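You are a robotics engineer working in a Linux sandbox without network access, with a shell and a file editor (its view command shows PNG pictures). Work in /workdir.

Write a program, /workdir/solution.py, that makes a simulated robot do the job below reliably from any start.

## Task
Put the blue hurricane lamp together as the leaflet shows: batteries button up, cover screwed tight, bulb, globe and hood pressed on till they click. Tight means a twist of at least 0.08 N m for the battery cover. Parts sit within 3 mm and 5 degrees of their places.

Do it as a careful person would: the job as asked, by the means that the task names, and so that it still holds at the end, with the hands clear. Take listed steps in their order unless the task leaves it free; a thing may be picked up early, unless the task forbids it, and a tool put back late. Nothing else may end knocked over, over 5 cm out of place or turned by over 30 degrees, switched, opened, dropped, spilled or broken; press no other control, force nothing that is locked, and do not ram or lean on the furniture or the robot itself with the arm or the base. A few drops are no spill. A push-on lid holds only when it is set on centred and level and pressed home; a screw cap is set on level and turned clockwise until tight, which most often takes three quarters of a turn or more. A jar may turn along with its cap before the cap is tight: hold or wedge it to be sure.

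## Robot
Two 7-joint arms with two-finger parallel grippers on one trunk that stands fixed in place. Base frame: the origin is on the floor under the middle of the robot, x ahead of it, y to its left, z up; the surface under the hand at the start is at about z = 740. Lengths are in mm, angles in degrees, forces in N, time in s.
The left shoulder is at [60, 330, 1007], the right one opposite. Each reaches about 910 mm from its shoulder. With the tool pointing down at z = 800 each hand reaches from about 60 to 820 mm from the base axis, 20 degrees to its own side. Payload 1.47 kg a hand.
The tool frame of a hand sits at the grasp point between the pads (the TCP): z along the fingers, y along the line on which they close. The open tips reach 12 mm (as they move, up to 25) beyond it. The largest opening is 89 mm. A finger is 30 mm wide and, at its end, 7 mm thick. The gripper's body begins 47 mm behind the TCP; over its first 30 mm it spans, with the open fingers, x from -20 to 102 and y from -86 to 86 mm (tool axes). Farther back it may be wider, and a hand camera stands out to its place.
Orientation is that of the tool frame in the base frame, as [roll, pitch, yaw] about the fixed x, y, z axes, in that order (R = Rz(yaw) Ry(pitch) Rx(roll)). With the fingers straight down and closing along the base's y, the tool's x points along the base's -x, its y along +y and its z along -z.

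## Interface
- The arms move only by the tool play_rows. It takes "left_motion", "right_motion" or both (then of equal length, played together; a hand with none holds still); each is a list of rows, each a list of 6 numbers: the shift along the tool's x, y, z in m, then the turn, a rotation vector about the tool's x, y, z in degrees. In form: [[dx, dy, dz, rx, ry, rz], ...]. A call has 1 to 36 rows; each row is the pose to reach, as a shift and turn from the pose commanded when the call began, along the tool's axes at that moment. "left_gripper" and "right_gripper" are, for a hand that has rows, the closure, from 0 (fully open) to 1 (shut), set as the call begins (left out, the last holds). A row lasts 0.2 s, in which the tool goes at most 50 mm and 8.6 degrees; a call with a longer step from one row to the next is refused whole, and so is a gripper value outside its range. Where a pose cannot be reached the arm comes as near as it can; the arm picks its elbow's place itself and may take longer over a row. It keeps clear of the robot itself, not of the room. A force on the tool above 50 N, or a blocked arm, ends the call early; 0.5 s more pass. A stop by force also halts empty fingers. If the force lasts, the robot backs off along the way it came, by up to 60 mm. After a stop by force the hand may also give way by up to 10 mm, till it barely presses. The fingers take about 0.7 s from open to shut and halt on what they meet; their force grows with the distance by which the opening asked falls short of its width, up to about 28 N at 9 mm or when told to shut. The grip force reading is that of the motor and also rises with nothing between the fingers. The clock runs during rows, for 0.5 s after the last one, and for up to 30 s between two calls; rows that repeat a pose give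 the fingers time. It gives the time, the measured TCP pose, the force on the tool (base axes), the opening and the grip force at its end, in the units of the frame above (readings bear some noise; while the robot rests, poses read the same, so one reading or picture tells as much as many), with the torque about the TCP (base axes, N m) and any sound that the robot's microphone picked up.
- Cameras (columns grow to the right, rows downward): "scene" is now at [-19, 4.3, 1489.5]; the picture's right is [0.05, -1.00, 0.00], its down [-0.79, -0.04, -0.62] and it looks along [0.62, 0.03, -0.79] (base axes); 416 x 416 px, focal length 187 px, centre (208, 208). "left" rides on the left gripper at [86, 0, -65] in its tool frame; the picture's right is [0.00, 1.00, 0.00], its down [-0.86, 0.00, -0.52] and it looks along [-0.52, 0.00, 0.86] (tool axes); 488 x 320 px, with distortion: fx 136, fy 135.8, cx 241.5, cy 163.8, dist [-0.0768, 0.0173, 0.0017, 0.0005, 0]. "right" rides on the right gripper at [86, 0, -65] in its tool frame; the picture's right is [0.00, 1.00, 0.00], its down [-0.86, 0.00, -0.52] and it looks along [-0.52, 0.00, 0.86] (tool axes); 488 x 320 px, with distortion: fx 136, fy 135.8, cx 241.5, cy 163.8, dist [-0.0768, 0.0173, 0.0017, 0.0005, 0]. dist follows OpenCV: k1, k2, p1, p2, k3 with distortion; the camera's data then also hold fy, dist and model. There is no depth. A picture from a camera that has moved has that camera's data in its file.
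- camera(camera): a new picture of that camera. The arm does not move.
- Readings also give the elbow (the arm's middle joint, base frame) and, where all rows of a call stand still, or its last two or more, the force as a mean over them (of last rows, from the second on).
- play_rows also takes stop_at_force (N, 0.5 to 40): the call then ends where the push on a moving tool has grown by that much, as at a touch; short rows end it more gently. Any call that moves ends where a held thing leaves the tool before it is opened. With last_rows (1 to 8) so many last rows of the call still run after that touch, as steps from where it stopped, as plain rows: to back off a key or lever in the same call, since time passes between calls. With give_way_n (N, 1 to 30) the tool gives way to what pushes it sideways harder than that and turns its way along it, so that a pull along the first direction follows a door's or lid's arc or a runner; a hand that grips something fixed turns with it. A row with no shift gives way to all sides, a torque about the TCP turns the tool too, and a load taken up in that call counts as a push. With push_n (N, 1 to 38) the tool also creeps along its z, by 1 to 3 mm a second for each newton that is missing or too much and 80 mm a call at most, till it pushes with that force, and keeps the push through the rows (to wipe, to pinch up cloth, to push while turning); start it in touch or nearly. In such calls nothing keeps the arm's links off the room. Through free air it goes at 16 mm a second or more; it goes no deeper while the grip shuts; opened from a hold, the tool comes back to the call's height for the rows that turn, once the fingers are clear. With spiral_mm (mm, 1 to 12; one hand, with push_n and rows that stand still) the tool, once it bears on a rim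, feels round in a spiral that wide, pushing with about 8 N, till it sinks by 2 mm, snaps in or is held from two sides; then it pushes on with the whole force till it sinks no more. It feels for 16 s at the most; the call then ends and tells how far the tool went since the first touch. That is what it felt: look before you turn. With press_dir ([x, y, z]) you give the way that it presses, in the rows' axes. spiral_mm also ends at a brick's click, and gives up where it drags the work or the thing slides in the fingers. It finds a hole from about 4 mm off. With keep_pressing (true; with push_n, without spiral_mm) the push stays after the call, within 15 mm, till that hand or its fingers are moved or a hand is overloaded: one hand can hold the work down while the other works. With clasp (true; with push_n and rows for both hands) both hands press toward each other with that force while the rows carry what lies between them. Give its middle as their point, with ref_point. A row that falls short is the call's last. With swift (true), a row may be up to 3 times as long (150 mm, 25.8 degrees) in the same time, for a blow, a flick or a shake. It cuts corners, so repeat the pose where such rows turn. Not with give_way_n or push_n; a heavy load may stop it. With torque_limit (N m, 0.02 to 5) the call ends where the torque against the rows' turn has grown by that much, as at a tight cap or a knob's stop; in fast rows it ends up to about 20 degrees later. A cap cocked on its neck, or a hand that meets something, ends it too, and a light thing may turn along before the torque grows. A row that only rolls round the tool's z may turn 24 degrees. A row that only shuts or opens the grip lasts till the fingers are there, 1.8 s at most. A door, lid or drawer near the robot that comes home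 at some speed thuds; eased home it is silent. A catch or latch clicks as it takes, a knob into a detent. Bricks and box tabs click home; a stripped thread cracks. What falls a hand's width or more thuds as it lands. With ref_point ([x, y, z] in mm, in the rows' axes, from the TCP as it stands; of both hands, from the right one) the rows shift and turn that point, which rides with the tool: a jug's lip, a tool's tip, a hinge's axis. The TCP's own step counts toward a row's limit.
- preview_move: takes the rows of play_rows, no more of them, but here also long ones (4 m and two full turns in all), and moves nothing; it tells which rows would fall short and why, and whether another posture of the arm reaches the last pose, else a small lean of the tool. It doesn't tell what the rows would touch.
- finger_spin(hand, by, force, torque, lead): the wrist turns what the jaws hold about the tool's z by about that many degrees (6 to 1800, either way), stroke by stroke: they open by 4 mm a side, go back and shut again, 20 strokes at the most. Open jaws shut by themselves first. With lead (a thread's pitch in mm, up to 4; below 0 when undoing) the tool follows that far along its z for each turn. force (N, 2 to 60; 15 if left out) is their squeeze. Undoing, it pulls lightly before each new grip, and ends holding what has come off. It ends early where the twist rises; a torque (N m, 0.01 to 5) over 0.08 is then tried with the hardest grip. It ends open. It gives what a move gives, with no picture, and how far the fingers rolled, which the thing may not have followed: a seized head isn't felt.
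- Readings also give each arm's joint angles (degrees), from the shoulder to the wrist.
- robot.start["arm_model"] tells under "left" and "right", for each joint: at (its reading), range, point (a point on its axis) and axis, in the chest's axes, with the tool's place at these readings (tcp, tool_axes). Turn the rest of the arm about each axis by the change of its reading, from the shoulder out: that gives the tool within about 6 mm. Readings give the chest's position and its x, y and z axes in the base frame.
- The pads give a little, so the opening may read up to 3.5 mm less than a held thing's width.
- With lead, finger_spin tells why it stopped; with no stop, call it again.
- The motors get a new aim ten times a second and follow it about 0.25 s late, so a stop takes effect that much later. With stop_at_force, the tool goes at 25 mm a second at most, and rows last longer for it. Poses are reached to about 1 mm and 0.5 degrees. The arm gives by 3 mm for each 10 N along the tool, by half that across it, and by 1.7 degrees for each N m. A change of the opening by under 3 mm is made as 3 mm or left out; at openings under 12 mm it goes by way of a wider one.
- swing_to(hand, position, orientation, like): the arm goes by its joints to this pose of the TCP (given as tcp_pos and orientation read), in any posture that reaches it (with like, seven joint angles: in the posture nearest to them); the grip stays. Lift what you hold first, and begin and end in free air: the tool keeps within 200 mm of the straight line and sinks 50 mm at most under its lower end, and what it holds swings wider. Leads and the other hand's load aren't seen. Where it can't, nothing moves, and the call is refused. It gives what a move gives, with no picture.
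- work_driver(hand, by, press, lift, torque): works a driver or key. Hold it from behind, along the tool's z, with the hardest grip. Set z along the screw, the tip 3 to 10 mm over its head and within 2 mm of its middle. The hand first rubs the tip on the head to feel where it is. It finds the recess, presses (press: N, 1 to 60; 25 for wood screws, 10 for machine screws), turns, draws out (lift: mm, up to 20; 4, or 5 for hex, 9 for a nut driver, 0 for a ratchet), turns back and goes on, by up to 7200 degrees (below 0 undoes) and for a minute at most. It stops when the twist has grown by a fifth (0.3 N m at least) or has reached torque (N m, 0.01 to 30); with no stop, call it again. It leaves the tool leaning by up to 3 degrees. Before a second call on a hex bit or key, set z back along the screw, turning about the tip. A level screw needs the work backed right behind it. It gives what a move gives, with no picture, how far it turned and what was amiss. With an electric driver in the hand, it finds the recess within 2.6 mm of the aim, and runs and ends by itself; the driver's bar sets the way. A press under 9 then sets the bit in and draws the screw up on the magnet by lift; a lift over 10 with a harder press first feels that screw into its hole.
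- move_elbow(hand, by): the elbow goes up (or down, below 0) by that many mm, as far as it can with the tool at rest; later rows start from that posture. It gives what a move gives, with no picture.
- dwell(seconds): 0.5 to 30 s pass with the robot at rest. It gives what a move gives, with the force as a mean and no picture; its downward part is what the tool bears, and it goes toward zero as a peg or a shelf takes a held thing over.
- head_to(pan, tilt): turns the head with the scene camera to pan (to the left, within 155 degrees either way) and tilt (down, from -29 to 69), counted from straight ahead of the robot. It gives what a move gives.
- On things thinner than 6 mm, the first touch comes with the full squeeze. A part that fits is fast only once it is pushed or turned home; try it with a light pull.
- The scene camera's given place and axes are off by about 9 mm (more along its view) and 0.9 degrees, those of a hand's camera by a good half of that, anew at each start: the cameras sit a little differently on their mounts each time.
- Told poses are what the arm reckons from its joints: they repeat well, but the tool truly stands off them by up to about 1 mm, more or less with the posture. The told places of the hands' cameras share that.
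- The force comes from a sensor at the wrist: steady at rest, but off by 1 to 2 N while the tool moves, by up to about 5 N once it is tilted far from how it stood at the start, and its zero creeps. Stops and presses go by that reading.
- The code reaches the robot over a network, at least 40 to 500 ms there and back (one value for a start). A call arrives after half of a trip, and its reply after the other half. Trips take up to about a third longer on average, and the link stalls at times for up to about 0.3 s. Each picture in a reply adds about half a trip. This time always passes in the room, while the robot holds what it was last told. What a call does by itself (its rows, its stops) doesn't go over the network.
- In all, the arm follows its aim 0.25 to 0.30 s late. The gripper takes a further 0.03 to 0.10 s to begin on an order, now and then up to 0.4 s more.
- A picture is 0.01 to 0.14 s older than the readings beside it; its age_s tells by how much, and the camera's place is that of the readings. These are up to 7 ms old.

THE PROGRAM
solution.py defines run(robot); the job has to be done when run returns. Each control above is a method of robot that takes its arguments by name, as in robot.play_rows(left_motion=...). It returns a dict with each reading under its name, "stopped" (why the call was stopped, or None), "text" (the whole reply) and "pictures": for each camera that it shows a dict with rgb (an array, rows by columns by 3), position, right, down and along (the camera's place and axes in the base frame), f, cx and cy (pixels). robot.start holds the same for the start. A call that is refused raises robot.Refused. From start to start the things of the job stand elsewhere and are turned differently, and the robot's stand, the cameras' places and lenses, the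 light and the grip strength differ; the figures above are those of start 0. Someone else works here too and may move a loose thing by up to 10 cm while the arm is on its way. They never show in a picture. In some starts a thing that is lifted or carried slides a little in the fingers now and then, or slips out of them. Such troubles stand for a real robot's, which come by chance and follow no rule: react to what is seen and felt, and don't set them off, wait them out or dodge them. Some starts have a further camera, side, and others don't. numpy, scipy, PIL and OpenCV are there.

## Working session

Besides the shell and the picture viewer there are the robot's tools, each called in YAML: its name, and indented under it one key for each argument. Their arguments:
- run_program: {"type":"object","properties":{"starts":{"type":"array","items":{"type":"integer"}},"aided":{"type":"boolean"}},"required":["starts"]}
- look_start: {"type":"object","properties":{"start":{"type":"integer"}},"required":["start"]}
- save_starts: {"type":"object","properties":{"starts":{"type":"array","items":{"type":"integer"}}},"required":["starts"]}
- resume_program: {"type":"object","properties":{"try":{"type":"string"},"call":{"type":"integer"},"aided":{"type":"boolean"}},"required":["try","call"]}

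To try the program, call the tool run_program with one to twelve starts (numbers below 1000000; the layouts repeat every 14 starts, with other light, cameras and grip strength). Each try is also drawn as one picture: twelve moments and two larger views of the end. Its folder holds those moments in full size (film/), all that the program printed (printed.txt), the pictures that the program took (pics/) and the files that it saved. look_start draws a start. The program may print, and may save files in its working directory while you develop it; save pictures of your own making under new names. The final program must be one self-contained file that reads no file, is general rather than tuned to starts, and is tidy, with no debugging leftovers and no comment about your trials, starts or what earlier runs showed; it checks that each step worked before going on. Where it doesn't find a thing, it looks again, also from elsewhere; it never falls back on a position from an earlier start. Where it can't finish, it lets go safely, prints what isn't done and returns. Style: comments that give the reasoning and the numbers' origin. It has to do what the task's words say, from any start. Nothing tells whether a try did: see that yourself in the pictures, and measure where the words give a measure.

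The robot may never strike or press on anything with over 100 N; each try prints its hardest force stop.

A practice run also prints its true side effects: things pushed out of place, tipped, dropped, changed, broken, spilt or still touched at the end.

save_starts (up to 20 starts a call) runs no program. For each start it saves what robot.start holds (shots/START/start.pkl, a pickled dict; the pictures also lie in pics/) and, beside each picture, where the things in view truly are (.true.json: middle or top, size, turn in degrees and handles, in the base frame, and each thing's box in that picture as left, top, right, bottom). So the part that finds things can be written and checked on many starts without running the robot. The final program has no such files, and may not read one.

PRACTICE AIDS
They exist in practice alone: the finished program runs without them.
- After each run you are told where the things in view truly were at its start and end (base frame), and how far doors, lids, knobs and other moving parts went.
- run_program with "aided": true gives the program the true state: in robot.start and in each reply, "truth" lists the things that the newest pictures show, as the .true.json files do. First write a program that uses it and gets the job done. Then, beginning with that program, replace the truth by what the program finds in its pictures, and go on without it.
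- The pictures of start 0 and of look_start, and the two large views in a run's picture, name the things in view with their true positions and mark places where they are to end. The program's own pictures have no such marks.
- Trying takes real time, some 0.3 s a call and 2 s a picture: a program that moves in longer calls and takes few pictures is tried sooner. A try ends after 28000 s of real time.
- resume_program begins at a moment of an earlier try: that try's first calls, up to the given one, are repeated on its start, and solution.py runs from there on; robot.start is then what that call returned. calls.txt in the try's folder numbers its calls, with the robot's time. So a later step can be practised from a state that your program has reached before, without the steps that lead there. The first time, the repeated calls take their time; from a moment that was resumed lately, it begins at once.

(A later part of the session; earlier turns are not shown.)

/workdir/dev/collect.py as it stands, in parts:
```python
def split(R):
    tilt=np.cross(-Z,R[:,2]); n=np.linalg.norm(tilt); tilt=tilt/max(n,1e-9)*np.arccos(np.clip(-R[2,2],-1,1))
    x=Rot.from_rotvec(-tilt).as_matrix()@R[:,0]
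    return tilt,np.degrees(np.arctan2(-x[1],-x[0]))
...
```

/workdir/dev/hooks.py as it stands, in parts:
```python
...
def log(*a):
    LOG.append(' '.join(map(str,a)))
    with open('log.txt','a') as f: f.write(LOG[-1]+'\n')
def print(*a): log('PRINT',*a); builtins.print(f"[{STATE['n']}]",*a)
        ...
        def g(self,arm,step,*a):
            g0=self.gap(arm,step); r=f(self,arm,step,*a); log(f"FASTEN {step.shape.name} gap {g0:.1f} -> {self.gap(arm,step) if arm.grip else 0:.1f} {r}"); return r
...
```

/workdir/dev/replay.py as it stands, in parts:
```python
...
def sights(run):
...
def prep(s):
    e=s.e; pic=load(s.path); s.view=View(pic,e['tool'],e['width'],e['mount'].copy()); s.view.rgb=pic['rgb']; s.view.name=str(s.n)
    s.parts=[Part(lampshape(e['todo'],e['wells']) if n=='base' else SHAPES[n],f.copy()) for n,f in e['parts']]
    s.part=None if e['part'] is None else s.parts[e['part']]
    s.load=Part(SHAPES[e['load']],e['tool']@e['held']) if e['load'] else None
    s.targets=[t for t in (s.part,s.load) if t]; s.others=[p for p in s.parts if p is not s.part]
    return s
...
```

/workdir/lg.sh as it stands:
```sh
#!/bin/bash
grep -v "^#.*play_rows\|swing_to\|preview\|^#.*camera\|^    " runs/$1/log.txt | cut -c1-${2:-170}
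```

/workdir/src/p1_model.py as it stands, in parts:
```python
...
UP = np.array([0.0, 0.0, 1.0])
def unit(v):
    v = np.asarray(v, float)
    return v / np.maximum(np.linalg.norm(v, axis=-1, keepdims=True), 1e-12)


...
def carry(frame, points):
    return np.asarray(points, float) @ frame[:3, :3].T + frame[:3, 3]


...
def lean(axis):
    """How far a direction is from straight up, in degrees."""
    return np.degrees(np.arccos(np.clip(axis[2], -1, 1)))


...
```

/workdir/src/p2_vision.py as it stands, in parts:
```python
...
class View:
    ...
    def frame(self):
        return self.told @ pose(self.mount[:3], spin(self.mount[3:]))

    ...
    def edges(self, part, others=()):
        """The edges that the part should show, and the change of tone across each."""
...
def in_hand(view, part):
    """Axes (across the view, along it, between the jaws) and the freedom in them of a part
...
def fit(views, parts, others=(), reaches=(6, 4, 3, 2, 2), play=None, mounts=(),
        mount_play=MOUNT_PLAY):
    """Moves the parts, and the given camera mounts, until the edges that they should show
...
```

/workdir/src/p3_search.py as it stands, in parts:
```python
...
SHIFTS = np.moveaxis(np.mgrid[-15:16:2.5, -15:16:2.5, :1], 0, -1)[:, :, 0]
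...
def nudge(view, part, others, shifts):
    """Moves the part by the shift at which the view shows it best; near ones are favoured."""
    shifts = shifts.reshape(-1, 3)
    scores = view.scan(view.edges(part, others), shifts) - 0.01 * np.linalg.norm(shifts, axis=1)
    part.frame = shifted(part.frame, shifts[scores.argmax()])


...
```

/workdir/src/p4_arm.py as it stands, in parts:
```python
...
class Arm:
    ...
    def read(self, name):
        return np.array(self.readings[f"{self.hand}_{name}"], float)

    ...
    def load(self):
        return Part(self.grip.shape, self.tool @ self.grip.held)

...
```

```bash
cd /workdir; ./lg.sh 036_start112 200 | sed 's/ mount.*//' | sed -n '1,75p'
```

```text
SURVEY 11s cpu [array([ 2.4,  0.2, -1.4, -0.1, -0.1,  0.7]), array([ 0.9,  3.6, -7.1, -0.1, -0.2, -0.4])]
CHOOSE battery left grip 1 cost 0.0+0.0 pick [623.9 340.6 804.5] tw -1 put [508.8  63.4 811.5] tw 36 0.2s
  sight battery moved [-0.4 -2.6  0. ] -0.3 agree 0.75 err [ 0.5 -1.  -0.2] at [627, 339, 770] y-43 tilt 0/0
  held battery moved [ 0.9  0.1 -1.5] [-0.   0.2  0. ] agree 0.79 err [-0.4 -0.3 -0.2] at [628, 338, 811] y-43 tilt 0/0 TRUEHELD [ 5.2 -0.2 33.1]
PRINT Setback: injected drop.
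SURVEY 9s cpu [array([ 2.4, -0.3, -0.5, -0.1, -0.1,  0.7]), array([ 0.9,  3.6, -7.1, -0.1, -0.2, -0.4])]
CHOOSE battery left grip 1 cost 0.2+0.0 pick [484.3 260.2 804.5] tw 24 put [509.   63.4 811.5] tw 36 0.1s
  sight battery moved [ 0.8 -2.1  0. ] -0.1 agree 0.76 err [-0.1 -0.9 -0.2] at [489, 260, 770] y31 tilt 0/0
  held battery moved [-1.  -0.3 -0.4] [ 0.6 -0.1  0. ] agree 0.79 err [-0.1 -0.4 -0.9] at [489, 259, 811] y31 tilt 1/1 TRUEHELD [ 3.2 -0.3 33.5]
  sight base moved [ 1.4 -0.   0. ] 0.0 agree 0.83 err [ 1.2 -0.2  0. ] at [535, 66, 760] y-145 tilt 0/0
  held battery moved [ 0.2 -0.2  0.8] [0.5 0.1 0. ] agree 0.78 err [ 0.3 -0.4 -0.9] at [512, 64, 870] y21 tilt 0/0 TRUEHELD [ 2.9 -0.3 34.3]
  sight base moved [-0.5 -0.   0. ] -0.1 agree 0.81 err [ 0.7 -0.3  0. ] at [535, 66, 760] y-145 tilt 0/0
  held battery moved [-0.3  0.  -0.1] [ 0.1  0.1 -0. ] agree 0.77 err [-0.  -0.5 -0.7] at [514, 64, 822] y21 tilt 0/0 TRUEHELD [ 2.9 -0.3 34.3]
FASTEN battery gap -0.1 -> -0.1 True
CHOOSE battery right grip 1 cost 1.1+0.5 pick [350.  272.8 804.5] tw -4 put [550.6  44.6 811.5] tw 88 0.1s
  sight battery moved [ 1.7 -2.5  0. ] -0.1 agree 0.74 err [ 0.7 -1.2 -0.2] at [353, 275, 770] y-63 tilt 0/0
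  held battery moved [0. 0. 0.] [0. 0. 0.] agree -0.24 err [ 0.2 -0.5 40.1] at [353, 275, 770] y-63 tilt 0/0 TRUEHELD [ 4.6 -0.3 74.9]
PRINT Setback: the battery has slipped out of the right hand.
SURVEY 10s cpu [array([ 2.4, -0.4, -0.4, -0.1, -0.1,  0.7]), array([ 0.9,  3.2, -6.5, -0.1, -0.2, -0.4])]
CHOOSE battery right grip 1 cost 1.1+0.5 pick [350.9 271.9 804.5] tw 11 put [549.9  44.6 811.5] tw 88 0.1s
  sight battery moved [ 1.6 -1.6  0. ] 0.0 agree 0.73 err [ 0.5 -0.8 -0.2] at [353, 275, 770] y-63 tilt 0/0
  held battery moved [ 0.2 -0.1 -0.7] [ 0.3  0.3 -0. ] agree 0.79 err [ 0.5 -0.3 -0.8] at [353, 274, 811] y-64 tilt 0/0 TRUEHELD [ 4.2 -0.5 33.2]
  sight base moved [-0.1  0.6  0. ] 0.2 agree 0.81 err [-0.2  0.3  0. ] at [535, 66, 760] y-145 tilt 0/0
  held battery moved [-0.1  0.   0.5] [ 0.1 -0.  -0. ] agree 0.75 err [ 0.8 -0.4 -0.8] at [547, 48, 869] y-14 tilt 0/0 TRUEHELD [ 4.8 -0.2 33.7]
  sight base moved [ 0.4 -0.1  0. ] 0.1 agree 0.81 err [0.3 0.2 0. ] at [535, 66, 760] y-145 tilt 0/0
  held battery moved [0.2 0.1 0.1] [ 0.   0.3 -0. ] agree 0.78 err [ 0.6 -0.6 -0.4] at [547, 49, 822] y-13 tilt 0/0 TRUEHELD [ 4.8  0.1 34.2]
FASTEN battery gap 0.0 -> 0.0 True
CHOOSE battery right grip 4 cost 7.1+1.4 pick [453.4  -1.1 771.8] tw -100 put [390.3  23.3 791.9] tw 54 2.8s
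  sight battery moved [-1.2  1.5 -0. ] -0.0 agree 0.64 err [-0.5  0.2 -0.6] at [466, -12, 757] y-133 tilt 90/90
PRINT Setback: the battery has slipped out of the right hand.
SURVEY 10s cpu [array([ 2.4, -0.4, -0.4, -0.1, -0.1,  0.7]), array([ 0.9,  2.6, -8.3, -0.1, -0.2, -0.4])]
CHOOSE battery right grip 4 cost 3.1+1.4 pick [447.1   4.  771.8] tw -101 put [390.3  23.3 791.9] tw 54 3.0s
  sight battery moved [-0.8  1.8 -0. ] -0.4 agree 0.60 err [-0.2  0.6 -0.6] at [460, -7, 757] y-133 tilt 90/90
  held battery moved [ 0.9  0.1 -2.5] [-0.   1.   0.1] agree 0.69 err [-1.5  1.   1.2] at [461, -6, 797] y-133 tilt 90/91 TRUEHELD [ 5.1 -0.2 23.4]
  held battery moved [ 1.4  0.1 -0.2] [-0.   1.3  0. ] agree 0.67 err [-0.7  1.3  1. ] at [398, 9, 843] y88 tilt 1/1 TRUEHELD [ 5.4  0.1 23.4]
CHOOSE battery left grip 0 cost 0.0+0.4 pick [400.4   7.1 804.5] tw -17 put [545.1  89.9 811.5] tw 93 0.1s
  sight battery moved [ 1.5 -3.1 -0. ] 0.0 agree 0.72 err [-0.1 -0.5 -0.3] at [400, 8, 770] y88 tilt 0/0
  held battery moved [-1.4 -0.1  0.7] [ 0.3  2.3 -0. ] agree 0.81 err [-0.9  1.6 -1.9] at [400, 8, 811] y87 tilt 0/3 TRUEHELD [-4.7  0.1 33.6]
  sight base moved [-0.1  0.1  0. ] -0.6 agree 0.79 err [-0.3  0.2  0. ] at [535, 66, 760] y-145 tilt 0/0
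  held battery moved [-0.5  0.3 -1.4] [-0.4 -2.3  0. ] agree 0.71 err [-0.3 -0.1 -0.6] at [545, 87, 871] y-146 tilt 3/3 TRUEHELD [-5.7  0.4 33.5]
  sight base moved [-0.1 -0.5  0. ] -1.9 agree 0.79 err [-0.4 -0.3  0. ] at [535, 66, 760] y-145 tilt 0/0
  held battery moved [-0.4  0.   0.5] [ 0.1 -0.1  0. ] agree 0.69 err [ 0.  -1.  -1.1] at [543, 87, 822] y-147 tilt 1/1 TRUEHELD [-5.4 -0.1 33.5]
FASTEN battery gap -0.1 -> -0.1 True
CHOOSE cover left grip 1 cost 0.1+0.0 pick [ 467.1 -112.6  816.6] tw 2 put [534.6  65.7 846.6] tw 3 0.2s
  sight cover moved [ 1.8 -1.2  0. ] 1.3 agree 0.79 err [ 0.9 -1.7  0. ] at [468, -112, 773] y-151 tilt 0/0
  held cover moved [-0.7  0.1 -0.4] [ 0.1 -0.2  0. ] agree 0.79 err [ 1.6 -0.2  0. ] at [467, -112, 813] y-150 tilt 0/0 TRUEHELD [-1.9  1.2 43.2]
  sight base moved [1.7 0.9 0. ] 7.5 agree 0.75 err [1.3 0.6 0. ] at [535, 66, 760] y-145 tilt 0/0
  held cover moved [0.2 0.1 0.5] [ 0.1  0.3 -0. ] agree 0.82 err [ 1.1 -0.3 -0.1] at [533, 66, 872] y-133 tilt 1/1 TRUEHELD [-1.7  0.5 43.6]
  sight base moved [ 0.2 -0.4  0. ] -0.5 agree 0.82 err [1.5 0.2 0. ] at [535, 66, 760] y-145 tilt 0/0
  held cover moved [ 1.  -0.   1.2] [ 0.2  1.4 -0. ] agree 0.82 err [ 2.2 -0.8 -1.9] at [534, 68, 826] y-125 tilt 0/1 TRUEHELD [-2.8  0.3 43. ]
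#281 625.1 l finger_spin [1080, 30, 0.15, 4] at [534.7  69.8 847.9] F [ 0.  -0.1 -0.3] w 47.5 j [  -7   29   41  107  -22   55 -112] el 1245 ['fingers rolled: 690.0', 'strokes: 6', 'stopped: the twist
FASTEN cover gap 6.5 -> 0.1 True
CHOOSE bulb right grip 0 cost 0.6+1.3 pick [405.7 126.3 771.6] tw -42 put [520.1  77.3 867. ] tw 86 0.2s
  sight bulb moved [ 1.6 -1.8  0. ] -1.6 agree 0.70 err [-0.3 -0.7  0.2] at [423, 132, 751] y-55 tilt 88/88
  held bulb moved [ 0.7 -0.   0.6] [ 0.1 -0.1 -0.1] agree 0.63 err [ 0.1 -0.5  0.5] at [423, 132, 791] y-55 tilt 87/88 TRUEHELD [ 1.2 -0.5 27.4]
  sight base moved [-4.5  6.5  0. ] 3.5 agree 0.81 err [-2.   2.8  0. ] at [534, 70, 760] y-160 tilt 0/0
  held bulb moved [0. 0. 0.] [0. 0. 0.] agree 0.19 err [-0.3  0.7 -2.3] at [537, 65, 923] y136 tilt 2/0 TRUEHELD [-0.7 -0.4 26. ]
  sight base moved [-0.9 -0.3  0. ] -0.1 agree 0.64 err [-2.8  2.5  0. ] at [534, 70, 760] y-160 tilt 0/0
  held bulb moved [0. 0. 0.] [0. 0. 0.] agree 0.29 err [ 0.4  0.5 -2.7] at [532, 73, 876] y140 tilt 2/0 TRUEHELD [-0.6 -0.6 25.2]
FASTEN bulb gap 9.9 -> 6.6 False
PRINT The bulb has not gone home; lining it up again.
  sight base moved [0.9 0.1 0. ] 3.5 agree 0.78 err [-1.9  2.6  0. ] at [534, 70, 760] y-160 tilt 0/0
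  held bulb moved [0. 0. 0.] [0. 0. 0.] agree 0.16 err [ 5.6 -4.  -7.9] at [526, 76, 929] y137 tilt 47/0 TRUEHELD [-0.2  0.5 16.6]
  sight base moved [-0.1  0.1  0. ] 10.2 agree 0.67 err [-2.1  2.7  0. ] at [534, 70, 760] y-160 tilt 0/0
  held bulb moved [0. 0. 0.] [0. 0. 0.] agree 0.26 err [ 6.  -3.3 -8.3] at [527, 76, 882] y141 tilt 47/0 TRUEHELD [-0.5  0.3 16.4]
FASTEN bulb gap -4.8 -> -6.4 False
PRINT The bulb has not gone home; lining it up again.
  sight base moved [ 0.3 -0.3  0. ] 4.0 agree 0.74 err [-2.8  2.4  0. ] at [535, 70, 760] y-160 tilt 0/0
  held bulb moved [0. 0. 0.] [0. 0. 0.] agree 0.22 err [  7.1  -2.  -10.1] at [525, 74, 931] y148 tilt 56/0 TRUEHELD [-1.6 -0.1 14.8]
  sight base moved [ 0.6 -0.1  0. ] 7.1 agree 0.67 err [-2.1  2.3  0. ] at [535, 70, 760] y-160 tilt 0/0
  held bulb moved [0. 0. 0.] [0. 0. 0.] agree 0.27 err [  6.2  -2.  -11. ] at [526, 74, 884] y152 tilt 56/0 TRUEHELD [-2.8  0.6 14.9]
FASTEN bulb gap -6.5 -> -4.5 False
PRINT The bulb has not gone home; lining it up again.
PRINT Setback: the bulb won't go home.
  held bulb moved [0. 0. 0.] [0. 0. 0.] agree 0.13 err [ 0.3 12.9 -7.9] at [390, 101, 834] y-80 tilt 155/88 TRUEHELD [-3.8 -0.2 12.8]
```

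```bash
cd /workdir; cat > dev/t25.py <<'E'
import glob,re,sys,numpy as np
nm=sys.argv[1]
for f in sorted(glob.glob('/workdir/runs/0[23]*/log.txt')):
    if int(f.split('/')[-2][:3])<int(sys.argv[2]): continue
    L=open(f).read().split('\n'); g=None; hist=[]
    for l in L:
        if l.startswith('CHOOSE'): g=l.split()[2:5]; hist=[]
        m=re.search(r'err \[(.*?)\]',l)
        if m and l.startswith('  sight base'): eb=np.array(m[1].split(),float)
        if m and l.startswith('  held') and 'eb' in dir() and eb is not None: el=np.array(m[1].split(),float); hist.append((eb,el,re.search(r'tilt (\S+)',l)[1])); eb=None
        if l.startswith('FASTEN '+nm) and hist and abs(hist[-1][1]).max()<100:
            b,e,t=hist[-1]; print(f.split('/')[-2],g[0][0],g[2],'lamp',hist[0][0][:2],b[:2],'load',e[:2],'rel %.1f'%np.linalg.norm((e-b)[:2]),t,l[7+len(nm):]); hist=[]
E
python3 dev/t25.py bulb 24
```

```text
028_start2 l 1 lamp [0.1 0.9] [ 0.4 -0.2] load [-0.3  1.1] rel 1.5 2/0  gap 13.5 -> 3.0 True
028_start3 l 0 lamp [ 1.4 -0.2] [ 1.4 -0.5] load [ 1.2 -0.5] rel 0.2 2/0  gap 1.9 -> 0.3 True
028_start4 l 1 lamp [ 0.9 -0.5] [ 1.4 -0.4] load [-0.1 -1. ] rel 1.6 1/0  gap 12.5 -> 2.7 True
028_start6 r 1 lamp [-0.7 -0. ] [-2.3  0.2] load [-0.4 -0.6] rel 2.1 3/0  gap 15.1 -> 3.9 True
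031_start11 r 1 lamp [ 2.  -1.7] [-0.1 -1.1] load [ 0.5 -1.6] rel 0.8 1/0  gap 1.9 -> 0.2 True
032_start100 l 1 lamp [-0.8  0.4] [-0.8 -0.1] load [-0.8  0.3] rel 0.4 1/0  gap 4.1 -> 2.4 True
032_start101 l 1 lamp [ 2.6 -1.1] [ 1.5 -1.3] load [-0.2  5.6] rel 7.1 2/0  gap 14.9 -> 24.5 False
032_start101 l 1 lamp [ 0.7 -1.7] [-0.4 -1.2] load [0.1 4.8] rel 6.0 16/0  gap 11.0 -> 9.5 False
032_start101 l 0 lamp [ 1.1 -0.9] [ 1.  -0.8] load [ 0.4 -0.4] rel 0.7 1/0  gap 2.9 -> 2.4 True
032_start102 l 1 lamp [0.1 1.3] [0.4 1.3] load [-0.6 -0. ] rel 1.6 1/0  gap 2.8 -> 1.1 True
032_start103 l 0 lamp [-1.6 -2.1] [-1.2 -1.6] load [ 0.3 -1. ] rel 1.6 7/0  gap -0.1 -> -2.3 True
032_start104 r 1 lamp [0.2 0. ] [ 0.3 -0. ] load [ 0.6 -0.8] rel 0.9 1/0  gap 10.0 -> -0.1 True
032_start105 r 0 lamp [ 0.2 -0.1] [ 0.1 -0.3] load [ 0.5 -0.9] rel 0.7 1/0  gap 1.7 -> 0.2 True
032_start107 l 0 lamp [-1.8 -0.4] [-1.7  0.2] load [-0.1 -0.2] rel 1.6 1/0  gap 2.1 -> 0.4 True
032_start108 l 0 lamp [-1.3 -0.2] [-1.5  0.3] load [0.5 0.3] rel 2.0 2/0  gap -1.0 -> -2.6 True
032_start110 r 0 lamp [-0.4  0.6] [ 0.5 -0.1] load [ 0.6 -0.4] rel 0.3 2/0  gap 1.8 -> -0.0 True
032_start111 l 0 lamp [-0.6  1.4] [-0.4  2.2] load [-0.9 -0.4] rel 2.6 1/0  gap 11.3 -> -0.4 True
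032_start99 r 0 lamp [0.  0.2] [-0.5  0.2] load [0.7 1. ] rel 1.4 1/0  gap 3.3 -> 1.4 True
036_start112 r 0 lamp [-2.   2.8] [-2.8  2.5] load [0.4 0.5] rel 3.8 2/0  gap 9.9 -> 6.6 False
036_start112 r 0 lamp [-1.9  2.6] [-2.1  2.7] load [ 6.  -3.3] rel 10.1 47/0  gap -4.8 -> -6.4 False
036_start112 r 0 lamp [-2.8  2.4] [-2.1  2.3] load [ 6.2 -2. ] rel 9.3 56/0  gap -6.5 -> -4.5 False
036_start112 r 0 lamp [-1.4  1.5] [-0.8  0.9] load [ 0.7 -0.4] rel 2.0 1/0  gap 12.3 -> -0.3 True
```

```bash
cd /workdir/dev; cat > t26.py <<'E'
from replay import *
def terr(e,p):
    c=[t for t in e['truth'] if 'base' in t['name']]
    return (carry(p.frame,[0,0,20])-c[0]['centre']) if c else np.zeros(3)*np.nan
R=[r.split('/')[-1] for r in sorted(glob.glob('/workdir/runs/03[0126]*'))]
ims=[]
for r in R:
    for n,s in sights(r).items():
        e=s.e
        if e['load']!=sys.argv[1] or e['part'] is None or '106' in r: continue
        prep(s); v=s.view; known=[*s.parts,s.load]
        if len(v.edges(s.part,known).points)<30: continue
        eye=v.frame[:3,3]; d=carry(s.part.frame,[0,0,70])-eye; u=unit(d*(1,1,0)); w=np.cross(UP,u); el=np.degrees(np.arcsin(-unit(d)[2]))
        nudge(v,s.part,known,SHIFTS); f0=s.part.frame.copy(); l0=s.load.frame.copy(); out=[]
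        for mode in range(3):
            s.part.frame=f0.copy(); s.load.frame=l0.copy()
            if mode==0:
                ax,fr=in_hand(v,s.load); nudge(v,s.load,known,SHIFTS/2*(fr[:3]>1)@ax.T); fit([v],s.targets,s.others,play={s.load:(ax,fr)})
            elif mode==1: fit([v],[s.part],known)
            else: fit([v],[s.part],known,play={s.part:(np.eye(3),np.array([30,30,3,.01,.01,30]))})
            x=terr(e,s.part); out.append(f"[{x@u:5.1f} {x@w:5.1f} {x[2]:4.1f}]")
        print(r[-8:],n,f"el {el:3.0f} dist {np.linalg.norm(d):3.0f}",*out,len(v.edges(s.part,known).points))
E
python3 t26.py bulb
```

```text
_start10 177 el  40 dist 168 [  0.4  -1.7  0.0] [  0.3  -1.7  0.0] [  0.2  -1.7  0.1] 250
_start10 180 el  29 dist 145 [  0.0  -1.2  0.0] [  0.6  -1.3  0.0] [  0.7  -1.3 -0.5] 298
_start12 139 el  42 dist 163 [ -0.5   1.0  0.0] [ -0.6   1.4  0.0] [ -0.8   1.4  0.9] 252
_start12 142 el  24 dist 137 [ -0.2   0.9  0.0] [  0.2   1.4  0.0] [  0.2   1.4  0.1] 321
_start13 171 el  39 dist 168 [ -1.1   2.1  0.0] [ -1.2   2.7  0.0] [ -1.3   2.7  0.1] 250
_start13 174 el  22 dist 138 [  0.1   2.1  0.0] [  0.0   2.2  0.0] [ -0.1   2.1 -1.1] 315
0_start7 155 el  40 dist 173 [ -2.2   1.5  0.0] [ -2.2   1.9  0.0] [ -2.2   2.0  0.1] 243
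0_start7 158 el  26 dist 145 [ -1.2   1.9  0.0] [ -1.6   1.9  0.0] [ -1.6   1.9 -0.3] 307
0_start8 200 el  87 dist 232 [ -0.2   1.0  0.0] [ -0.4  -0.3  0.0] [ -0.4  -0.4  0.1] 43
0_start8 203 el  86 dist 184 [ -0.2   0.6  0.0] [ -0.2  -0.5  0.0] [ -0.3  -0.5  1.4] 85
0_start9 287 el  40 dist 163 [ -2.1   1.4  0.0] [ -2.2   2.1  0.0] [ -2.1   2.0 -0.4] 258
0_start9 290 el  23 dist 133 [ -0.7   1.3  0.0] [ -0.8   1.8  0.0] [ -0.7   1.8 -1.6] 330
_start11 213 el  85 dist 236 [ -1.6  -0.5  0.0] [ -1.9  -2.0  0.0] [ -1.8  -2.0  1.0] 57
_start11 216 el  84 dist 188 [ -1.2   0.2  0.0] [ -1.6  -1.8  0.0] [ -1.6  -1.9  1.2] 83
start100 176 el  86 dist 239 [ -0.6   0.6  0.0] [ -1.1  -0.6  0.0] [ -1.1  -0.7  0.9] 44
start100 179 el  85 dist 191 [ -0.8   0.1  0.0] [ -1.0  -0.9  0.0] [ -1.0  -1.0  1.0] 97
start101 159 el  85 dist 240 [ -1.3  -2.4  0.0] [ -1.6  -1.8  0.0] [ -1.6  -1.8  1.0] 59
start101 162 el  84 dist 191 [ -1.0   0.7  0.0] [ -1.4  -1.0  0.0] [ -1.3  -0.9  0.8] 85
start101 182 el  84 dist 240 [ -1.7  -0.6  0.0] [ -1.8  -0.6  0.0] [ -1.8  -0.7  1.0] 56
start101 185 el  83 dist 192 [ -1.2   0.6  0.0] [ -1.3  -0.5  0.0] [ -1.3  -0.5  0.7] 91
start101 205 el  85 dist 240 [ -2.2   0.1  0.0] [ -1.3  -1.7  0.0] [ -1.5  -1.6  2.3] 59
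start101 262 el  40 dist 169 [ -1.3  -0.5  0.0] [ -1.1  -0.5  0.0] [ -1.3  -0.6  0.7] 239
start101 265 el  25 dist 142 [ -1.2  -0.4  0.0] [ -0.9  -0.6  0.0] [ -0.8  -0.7 -0.3] 313
start102 179 el  87 dist 240 [ -0.1   1.3  0.0] [ -0.6   0.3  0.0] [ -0.6   0.5  0.8] 45
start102 182 el  86 dist 192 [ -0.0   1.3  0.0] [ -0.4   0.4  0.0] [ -0.4   0.4  2.0] 91
start103 138 el  42 dist 152 [ -2.6   0.3  0.0] [ -3.0   0.9  0.0] [ -2.8   0.9 -0.7] 251
start103 141 el  25 dist 125 [ -2.0   0.2  0.0] [ -3.2   0.9  0.0] [ -2.8   1.0 -1.4] 325
start104 194 el  86 dist 236 [  0.0   0.0  0.0] [ -0.0  -0.8  0.0] [  0.1  -1.0  3.2] 55
start104 197 el  86 dist 187 [  0.3  -0.0  0.0] [  0.2  -0.9  0.0] [  0.2  -0.9  1.4] 81
start105 150 el  41 dist 158 [ -0.2  -0.0  0.0] [  0.4   0.1  0.0] [  0.2   0.1  0.6] 250
start105 153 el  25 dist 134 [ -0.3   0.1  0.0] [  0.4   0.5  0.0] [  0.5   0.5 -0.1] 326
start107 185 el  38 dist 169 [ -1.0   1.5  0.0] [ -1.2   1.8  0.0] [ -1.0   1.8 -0.8] 244
start107 188 el  24 dist 144 [ -0.6   1.5 -0.0] [ -0.7   1.9 -0.0] [ -0.3   1.9 -1.3] 302
start108 176 el  40 dist 153 [ -1.2   0.7 -0.0] [ -1.4   1.1 -0.0] [ -1.3   1.1 -0.3] 251
start108 179 el  24 dist 127 [ -0.8   1.2 -0.0] [ -1.4   1.3 -0.0] [ -1.1   1.3 -0.9] 324
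start110 137 el  39 dist 166 [ -0.7   0.4  0.0] [ -0.7   0.4  0.0] [ -1.0   0.4  0.9] 251
start110 140 el  23 dist 141 [  0.5   0.1  0.0] [  0.1   0.0  0.0] [  0.1   0.0 -0.5] 304
start111 201 el  38 dist 155 [  0.8   1.4  0.0] [  0.8   1.5  0.0] [  0.8   1.5 -0.3] 260
start111 204 el  22 dist 131 [  1.5   1.7  0.0] [  1.5   1.9  0.0] [  1.7   1.8 -1.1] 318
_start99 159 el  44 dist 152 [ -0.0   0.3  0.0] [ -0.2   0.4  0.0] [ -0.4   0.4  0.9] 253
_start99 162 el  27 dist 122 [ -0.6   0.1  0.0] [ -0.3   0.1  0.0] [ -0.6   0.1  0.9] 313
start112 297 el  39 dist 171 [ -3.1   1.0  0.0] [ -3.4   1.0  0.0] [ -4.1   1.0  2.1] 245
start112 300 el  25 dist 146 [ -3.7   0.7  0.0] [ -3.5   0.9  0.0] [ -3.1   0.9  1.4] 297
start112 318 el  40 dist 171 [ -3.1   1.2  0.0] [ -3.0   1.2  0.0] [ -3.8   1.1  2.2] 243
start112 321 el  25 dist 146 [ -3.1   1.5  0.0] [ -3.6   1.1  0.0] [ -3.2   1.1  1.4] 301
start112 343 el  39 dist 171 [ -3.4   1.5  0.0] [ -3.4   1.5  0.0] [ -3.9   1.5  2.0] 243
start112 346 el  25 dist 146 [ -2.6   1.8  0.0] [ -2.7   1.8  0.0] [ -2.9   1.8  1.2] 305
start112 423 el  40 dist 171 [ -1.9   0.9  0.0] [ -2.1   0.9  0.0] [ -2.5   0.9  1.6] 239
start112 426 el  25 dist 145 [ -1.0   0.6  0.0] [ -1.2   0.9  0.0] [ -1.4   0.8  0.8] 300
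```

```bash
cd /workdir; grep -n -A14 "CHOOSE battery right grip 4" runs/036_start112/log.txt | cut -c1-260 | grep -v preview; ./lg.sh 036_start112 200 | sed 's/ mount.*//' | sed -n '76,100p'
```

```text
224:CHOOSE battery right grip 4 cost 7.1+1.4 pick [453.4  -1.1 771.8] tw -100 put [390.3  23.3 791.9] tw 54 2.8s
225-#174 355.2 r play_rows [1, 0.34684684684684686] at [ 379.8 -330.3 1089.5] F [-0.1 -0.4 -0.1] w 58.1 j [  0 -31   0 125   0  85 -90] el 1286 
226-#175 361.4 r play_rows [27] at [453.1  -0.7 841.1] F [-0.5  0.3 -0.8] w 58.1 j [-68 -44 116 117  -1  45  97] el 1203 
227-#176 361.4 r camera [] at [453.1  -0.7 841.1] F [-0.5  0.3 -0.8] w 58.1 j [-68 -44 116 117  -1  45  97] el 1203 
228-  sight battery moved [-1.2  1.5 -0. ] -0.0 agree 0.64 err [-0.5  0.2 -0.6] at [466, -12, 757] y-133 tilt 90/90 mount [ 0.9  2.6 -8.3]
229-#177 363.0 r play_rows [2] at [452.3   0.1 841. ] F [-0.6  0.6 -0.7] w 58.1 j [-68 -44 116 117  -1  46  97] el 1201 
230-#178 366.5 r play_rows [14, 5] at [452.3   0.9 772. ] F [-0.7  0.5 -0.8] w 58.1 j [-73 -52 123 117   4  39  99] el 1166 
231-#179 367.9 r play_rows [1, 1.0] at [452.3   0.7 771.9] F [-0.8  0.5 -0.7] w 32.4 j [-73 -52 123 117   4  39  99] el 1166 
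232-#180 369.4 r play_rows [3] at [452.5   1.1 812. ] F [-0.5  0.2 -0.9] w 0.0 j [-70 -47 119 117   1  43  98] el 1188 ['stopped in row 3 (right hand): the held thing left the tool; the commanded pose is now the measured one']
233-PRINT Setback: the battery has slipped out of the right hand.
234-#181 371.0 l play_rows [4] at [ 380.   480.  1089.8] F [ 0.1  0.1 -0.2] w 88.3 j [ -21  -24   -3  120   -1   84 -114] el 1296 
235-#182 371.9 l swing_to [] at [ 380.   480.  1089.8] F [ 0.2  0.  -0.3] w 88.3 j [ -21  -24   -3  120   -1   84 -114] el 1296 
236-#183 373.1 l play_rows [1, 0.0] at [ 380.   480.  1089.8] F [ 0.1  0.  -0.2] w 88.3 j [ -21  -24   -3  120   -1   84 -114] el 1296 
237-#184 379.2 r play_rows [27] at [ 379.9 -330.1 1089.8] F [-0.2 -0.3  0. ] w 0.0 j [  3 -31  -2 125  -1  85 -89] el 1286 
238-#185 380.2 r swing_to [] at [ 380.  -330.2 1089.8] F [-0.1 -0.2  0. ] w 0.0 j [  1 -31  -1 125   0  85 -90] el 1286 
--
277:CHOOSE battery right grip 4 cost 3.1+1.4 pick [447.1   4.  771.8] tw -101 put [390.3  23.3 791.9] tw 54 3.0s
278-#217 452.3 r play_rows [1, 0.34684684684684686] at [ 380.6 -330.2 1090.1] F [-0.2 -0.5 -0.2] w 58.1 j [  1 -30   0 125   0  86 -90] el 1286 
279-#218 458.4 r play_rows [27] at [446.    4.3 840.5] F [-0.6  0.2 -0.7] w 58.1 j [-66 -46 114 117   2  46  95] el 1195 
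280-#219 458.4 r camera [] at [446.    4.3 840.5] F [-0.6  0.2 -0.7] w 58.1 j [-66 -46 114 117   2  46  95] el 1195 
281-  sight battery moved [-0.8  1.8 -0. ] -0.4 agree 0.60 err [-0.2  0.6 -0.6] at [460, -7, 757] y-133 tilt 90/90 mount [ 0.9  2.4 -9.4]
282-#220 460.1 r play_rows [2] at [446.7   5.9 841.8] F [-1.   0.3 -0.8] w 58.1 j [-66 -46 114 116   3  47  96] el 1194 
283-#221 463.8 r play_rows [15, 5] at [446.6   6.1 771. ] F [-0.7  0.2 -0.3] w 58.1 j [-71 -53 122 117   6  39  98] el 1161 
284-#222 465.6 r play_rows [1, 1.0] at [446.7   6.  771.3] F [-0.7  0.2 -0.6] w 32.4 j [-71 -53 122 117   6  39  98] el 1161 
285-#223 467.0 r play_rows [3] at [446.9   6.6 811.7] F [-0.6  0.2 -2.2] w 32.4 j [-69 -49 118 117   3  43  97] el 1182 
286-#224 467.0 r camera [] at [446.9   6.6 811.7] F [-0.6  0.2 -2.2] w 32.4 j [-69 -49 118 117   3  43  97] el 1182 
287-  held battery moved [ 0.9  0.1 -2.5] [-0.   1.   0.1] agree 0.69 err [-1.5  1.   1.2] at [461, -6, 797] y-133 tilt 90/91 TRUEHELD [ 5.1 -0.2 23.4]
289-#226 475.4 r play_rows [31] at [391.5  22.5 865.3] F [-0.8  0.3 -2.5] w 32.4 j [-88 -36 147 100 -24  79 -49] el 1218 
290-#227 476.6 r play_rows [2] at [390.5  21.8 861.9] F [-0.7  0.3 -2.4] w 32.4 j [-88 -36 147 101 -24  78 -49] el 1218 
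291-#228 476.6 r camera [] at [390.5  21.8 861.9] F [-0.7  0.3 -2.4] w 32.4 j [-88 -36 147 101 -24  78 -49] el 1218 
SURVEY 11s cpu [array([ 2.4, -1. ,  0.6, -0.1, -0.1,  0.7]), array([ 0.9,  2.6, -8. , -0.1, -0.2, -0.4])]
CHOOSE bulb right grip 0 cost 0.6+1.4 pick [392.  130.4 771.6] tw 49 put [520.   82.4 867. ] tw 85 0.2s
  sight bulb moved [ 1.8 -0.2  0. ] -0.5 agree 0.70 err [ 1.2 -0.1  0.2] at [392, 147, 751] y6 tilt 88/88
  held bulb moved [0.7 0.  0.7] [-0.  -0.1  0. ] agree 0.66 err [ 0.1  0.3 -0.2] at [393, 147, 791] y8 tilt 87/88 TRUEHELD [ 1.3 -0.1 26.7]
  sight base moved [-1.5  1.6  0. ] 3.6 agree 0.78 err [-1.4  1.5  0. ] at [536, 71, 760] y-160 tilt 0/0
  held bulb moved [0. 0. 0.] [0. 0. 0.] agree 0.34 err [ 0.3 -0.3 -0.2] at [535, 71, 921] y134 tilt 1/0 TRUEHELD [ 1.6  0.2 26.7]
  sight base moved [ 0.6 -0.6  0. ] 8.8 agree 0.68 err [-0.8  0.9  0. ] at [536, 71, 760] y-160 tilt 0/0
  held bulb moved [0. 0. 0.] [0. 0. 0.] agree 0.38 err [ 0.7 -0.4 -0.3] at [534, 73, 873] y138 tilt 1/0 TRUEHELD [ 1.8  0.2 26.3]
FASTEN bulb gap 12.3 -> -0.3 True
CHOOSE globe left grip 0 cost 2.9+1.2 pick [592.6 201.5 778.5] tw 109 put [539.1  81.  870.7] tw 75 0.2s
  sight globe moved [ 0.6 -0.2 -0. ] -0.1 agree 0.86 err [ 1.2  0.1 -0. ] at [590, 216, 769] y7 tilt 90/90
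  held globe moved [ 1.   0.3 -1. ] [-0.1  0.9  0.2] agree 0.79 err [0.5 0.8 0.1] at [591, 216, 809] y170 tilt 90/91 TRUEHELD [ 4.8 -0.3 16.2]
  sight base moved [ 2.3  0.7 -0. ] 2.1 agree 0.85 err [1.5 1.6 0. ] at [536, 71, 760] y-160 tilt 0/0
  held globe moved [0.5 0.2 0.8] [-0.1 -0.   0.1] agree 0.50 err [ 0.7  1.1 -1. ] at [534, 70, 938] y82 tilt 1/0 TRUEHELD [ 4.5 -0.  17.7]
  sight base moved [-0.   0.2 -0. ] -1.4 agree 0.67 err [1.5 1.8 0. ] at [536, 71, 760] y-160 tilt 0/0
  held globe moved [-0.3  0.  -0.3] [ 0.  -0.1 -0. ] agree 0.53 err [ 0.7  0.4 -0.6] at [537, 72, 875] y84 tilt 1/0 TRUEHELD [ 5.  -0.3 17. ]
FASTEN globe gap 0.8 -> -0.5 True
CHOOSE hood right grip 3 cost 0.3+0.3 pick [ 665.7 -109.8  792.5] tw -6 put [533.3  69.6 943.5] tw -3 0.2s
  sight hood moved [-0.1 -0.2  0. ] 0.1 agree 0.85 err [-0.3 -0.6  0.5] at [671, -108, 763] y119 tilt 0/0
  held hood moved [ 0.3  0.1 -1. ] [-0.1 -1.  -0.1] agree 0.79 err [-0.1 -0.1  1.4] at [671, -108, 803] y119 tilt 0/1 TRUEHELD [-7.3 -0.  29. ]
  sight base moved [0. 0. 0.] 0.0 agree 0.65 err [1.5 0.8 0. ] at [536, 72, 760] y-160 tilt 0/0
  held hood moved [-0.1  0.6 -0.3] [-1.   0.8 -0.5] agree 0.71 err [0.1 0.6 1.1] at [537, 72, 980] y140 tilt 4/1 TRUEHELD [-8.1  0.6 28.1]
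  sight base moved [-2.   0.4  0. ] -0.8 agree 0.68 err [-0.5  1.2  0. ] at [536, 72, 760] y-160 tilt 0/0
  held hood moved [ 0.5  0.6 -0.2] [-0.9  0.1 -0.4] agree 0.73 err [0.3 0.7 0.3] at [482, 29, 981] y140 tilt 4/2 TRUEHELD [-7.5  0.7 27. ]
  sight base moved [0. 0. 0.] 0.0 agree 0.71 err [-0.5  1.2  0. ] at [536, 72, 760] y-160 tilt 0/0
```

```bash
cd /workdir/dev; cat > t27.py <<'E'
from replay import *
def tr(e,p):
    c=[t for t in e['truth'] if p.shape.name in t['name'] and 'holder' not in t['name'] and (p.shape.name!='battery' or 'yellow' in t['name'])]
    m=carry(p.frame,[0,0,20]) if p.shape.name=='base' else p.middle
    return min((np.array(t['centre'])-m for t in c),key=np.linalg.norm) if c else m*np.nan
R=[r.split('/')[-1] for r in sorted(glob.glob('/workdir/runs/03[0126]*'))]
D={}; ON=[]
for r in R:
  if '106' in r: continue
  S=list(sights(r).values())
  for hand in ('left','right'):
    L=[prep(s) for s in S if s.e['hand']==hand and s.e['part'] is not None]
    if len(L)<6: continue
    mount=L[-1].e['mount'].copy(); A=np.zeros((3,3)); b=np.zeros(3); use=[]
    # xy error of each fit as a linear function of the mount's shift
    J=[];y=[]
    for s in L:
        known=[*s.parts,*([s.load] if s.load else [])]; v=s.view
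        if len(v.edges(s.part,known).points)<40: continue
        v.mount=mount.copy(); nudge(v,s.part,known,SHIFTS); fit([v],[s.part],known); e0=tr(s.e,s.part)[:2]
        if not np.linalg.norm(e0)<7: continue
        ax=v.frame[:3,:3]; d=s.part.middle-v.frame[:3,3]
        j=(ax-np.outer(d/d[2],ax[2]))[:2]; J.append(j); y.append(e0); use.append(s)
    J=np.vstack(J); y=np.hstack(y); dm=np.linalg.solve(J.T@J+np.eye(3)*.1,J.T@y); true=mount.copy(); true[:3]+=dm
    ON.append(np.r_[L[0].e['mount'][:3]-true[:3],-dm])
    print(r[-8:],hand,len(use),'survey err',L[0].e['mount'][:3]-true[:3],'final err',-dm,'rms %.1f'%np.std(y-J@dm))
    for s in use:
        if s.load: continue
        s.view.mount=true.copy(); fit([s.view],[s.part],s.parts,(4,3,2),mounts=[s.view.mount],mount_play=np.array([1.5,1.5,1.5,.03,.03,.03]))
        D.setdefault(s.part.shape.name+str(int(lean(s.part.axis)>45)),[]).append(s.view.mount[:3]-true[:3])
print(np.mean(ON,0),np.std(ON,0))
for k,v in D.items(): print(k,len(v),np.mean(v,0),np.std(v,0))
E
python3 t27.py
```

```text
_start10 left 15 survey err [ 0.89  1.52 -2.38] final err [0.91 0.44 0.02] rms 0.8
_start11 left 14 survey err [-0.12  1.21 -2.99] final err [-0.12  0.68  2.05] rms 0.7
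_start12 left 9 survey err [ 1.21 -0.27 -1.17] final err [ 1.22 -0.98 -0.01] rms 0.6
_start12 right 6 survey err [ 0.33  1.07 -2.19] final err [ 0.32 -0.04 -0.18] rms 0.6
_start13 left 16 survey err [ 1.44 -0.02 -2.41] final err [ 1.45 -0.59  0.25] rms 0.5
0_start7 left 6 survey err [ 0.77  0.04 -0.14] final err [ 0.77 -0.76  1.16] rms 0.7
0_start7 right 9 survey err [ 0.85  1.49 -5.  ] final err [ 0.83  0.12 -2.52] rms 0.5
0_start8 left 13 survey err [-0.07  1.21 -3.65] final err [-0.06 -0.02 -1.65] rms 0.6
0_start9 left 18 survey err [ 1.28  0.4  -4.18] final err [ 1.3  -0.94 -0.22] rms 0.7
_start11 left 14 survey err [-0.12  0.85 -6.34] final err [-0.13  0.02 -3.81] rms 0.6
_start11 right 8 survey err [ 1.82  0.65 -3.75] final err [ 1.79 -0.   -0.17] rms 0.6
start100 left 20 survey err [ 0.61  0.35 -4.53] final err [ 0.61 -0.16 -1.7 ] rms 0.5
start101 left 29 survey err [ 0.23  0.25 -4.5 ] final err [ 0.23 -0.19 -2.25] rms 0.7
start102 left 8 survey err [ 0.47  0.78 -4.35] final err [ 0.48  0.25 -2.64] rms 0.6
start102 right 14 survey err [-0.02  0.54 -4.37] final err [-0.05 -1.08 -0.55] rms 0.4
start103 left 16 survey err [ 1.9   0.62 -4.93] final err [ 1.9  -0.98 -1.99] rms 0.7
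start104 left 11 survey err [ 0.73  0.73 -2.07] final err [ 0.75  0.2  -0.75] rms 0.4
start104 right 11 survey err [ 0.8   0.7  -1.71] final err [ 0.83 -0.01  1.11] rms 0.5
start105 left 9 survey err [ 1.18 -0.01 -3.01] final err [ 1.17 -0.26 -1.77] rms 0.4
start105 right 12 survey err [ 0.07  0.85 -1.76] final err [ 0.04 -0.66  1.13] rms 0.6
start107 left 16 survey err [ 0.77  1.38 -4.94] final err [ 0.5   0.3  -1.51] rms 0.6
start107 right 5 survey err [ 0.69  1.02 -1.79] final err [ 0.68 -0.03  1.76] rms 0.5
start108 left 18 survey err [ 0.83  0.2  -3.01] final err [ 0.84 -0.31 -2.44] rms 0.4
start110 left 10 survey err [ 0.17 -0.21 -0.37] final err [ 0.14 -1.09  1.07] rms 0.6
start110 right 11 survey err [ 0.82  0.62 -3.93] final err [ 0.82  0.85 -0.78] rms 0.3
start111 left 20 survey err [ 0.42  0.91 -4.16] final err [ 0.4  -0.19 -0.46] rms 0.5
_start99 left 19 survey err [ 0.19  0.85 -1.87] final err [ 0.19 -0.69  1.45] rms 0.6
start112 left 13 survey err [ 0.84  0.47 -2.93] final err [ 0.72 -0.81 -1.33] rms 0.4
start112 right 18 survey err [ 0.93  1.13 -2.48] final err [ 0.95  0.09 -0.18] rms 0.3
[ 0.69  0.67 -3.14  0.67 -0.24 -0.58] [0.53 0.48 1.46 0.53 0.52 1.46]
battery0 70 [ 0.    0.51 -0.81] [0.01 0.5  0.91]
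cover0 21 [ 0.    0.09 -0.15] [0.   0.32 0.53]
bulb1 28 [0.   0.14 0.13] [0.   0.27 0.47]
battery1 3 [-0.   -0.   -1.57] [0.   0.47 1.02]
globe1 15 [-0.04  0.24 -0.66] [0.13 0.49 1.  ]
hood0 10 [ 0.   -0.09  0.39] [0.01 0.35 0.89]
globe0 1 [ 0.01  0.41 -2.1 ] [0. 0. 0.]
```

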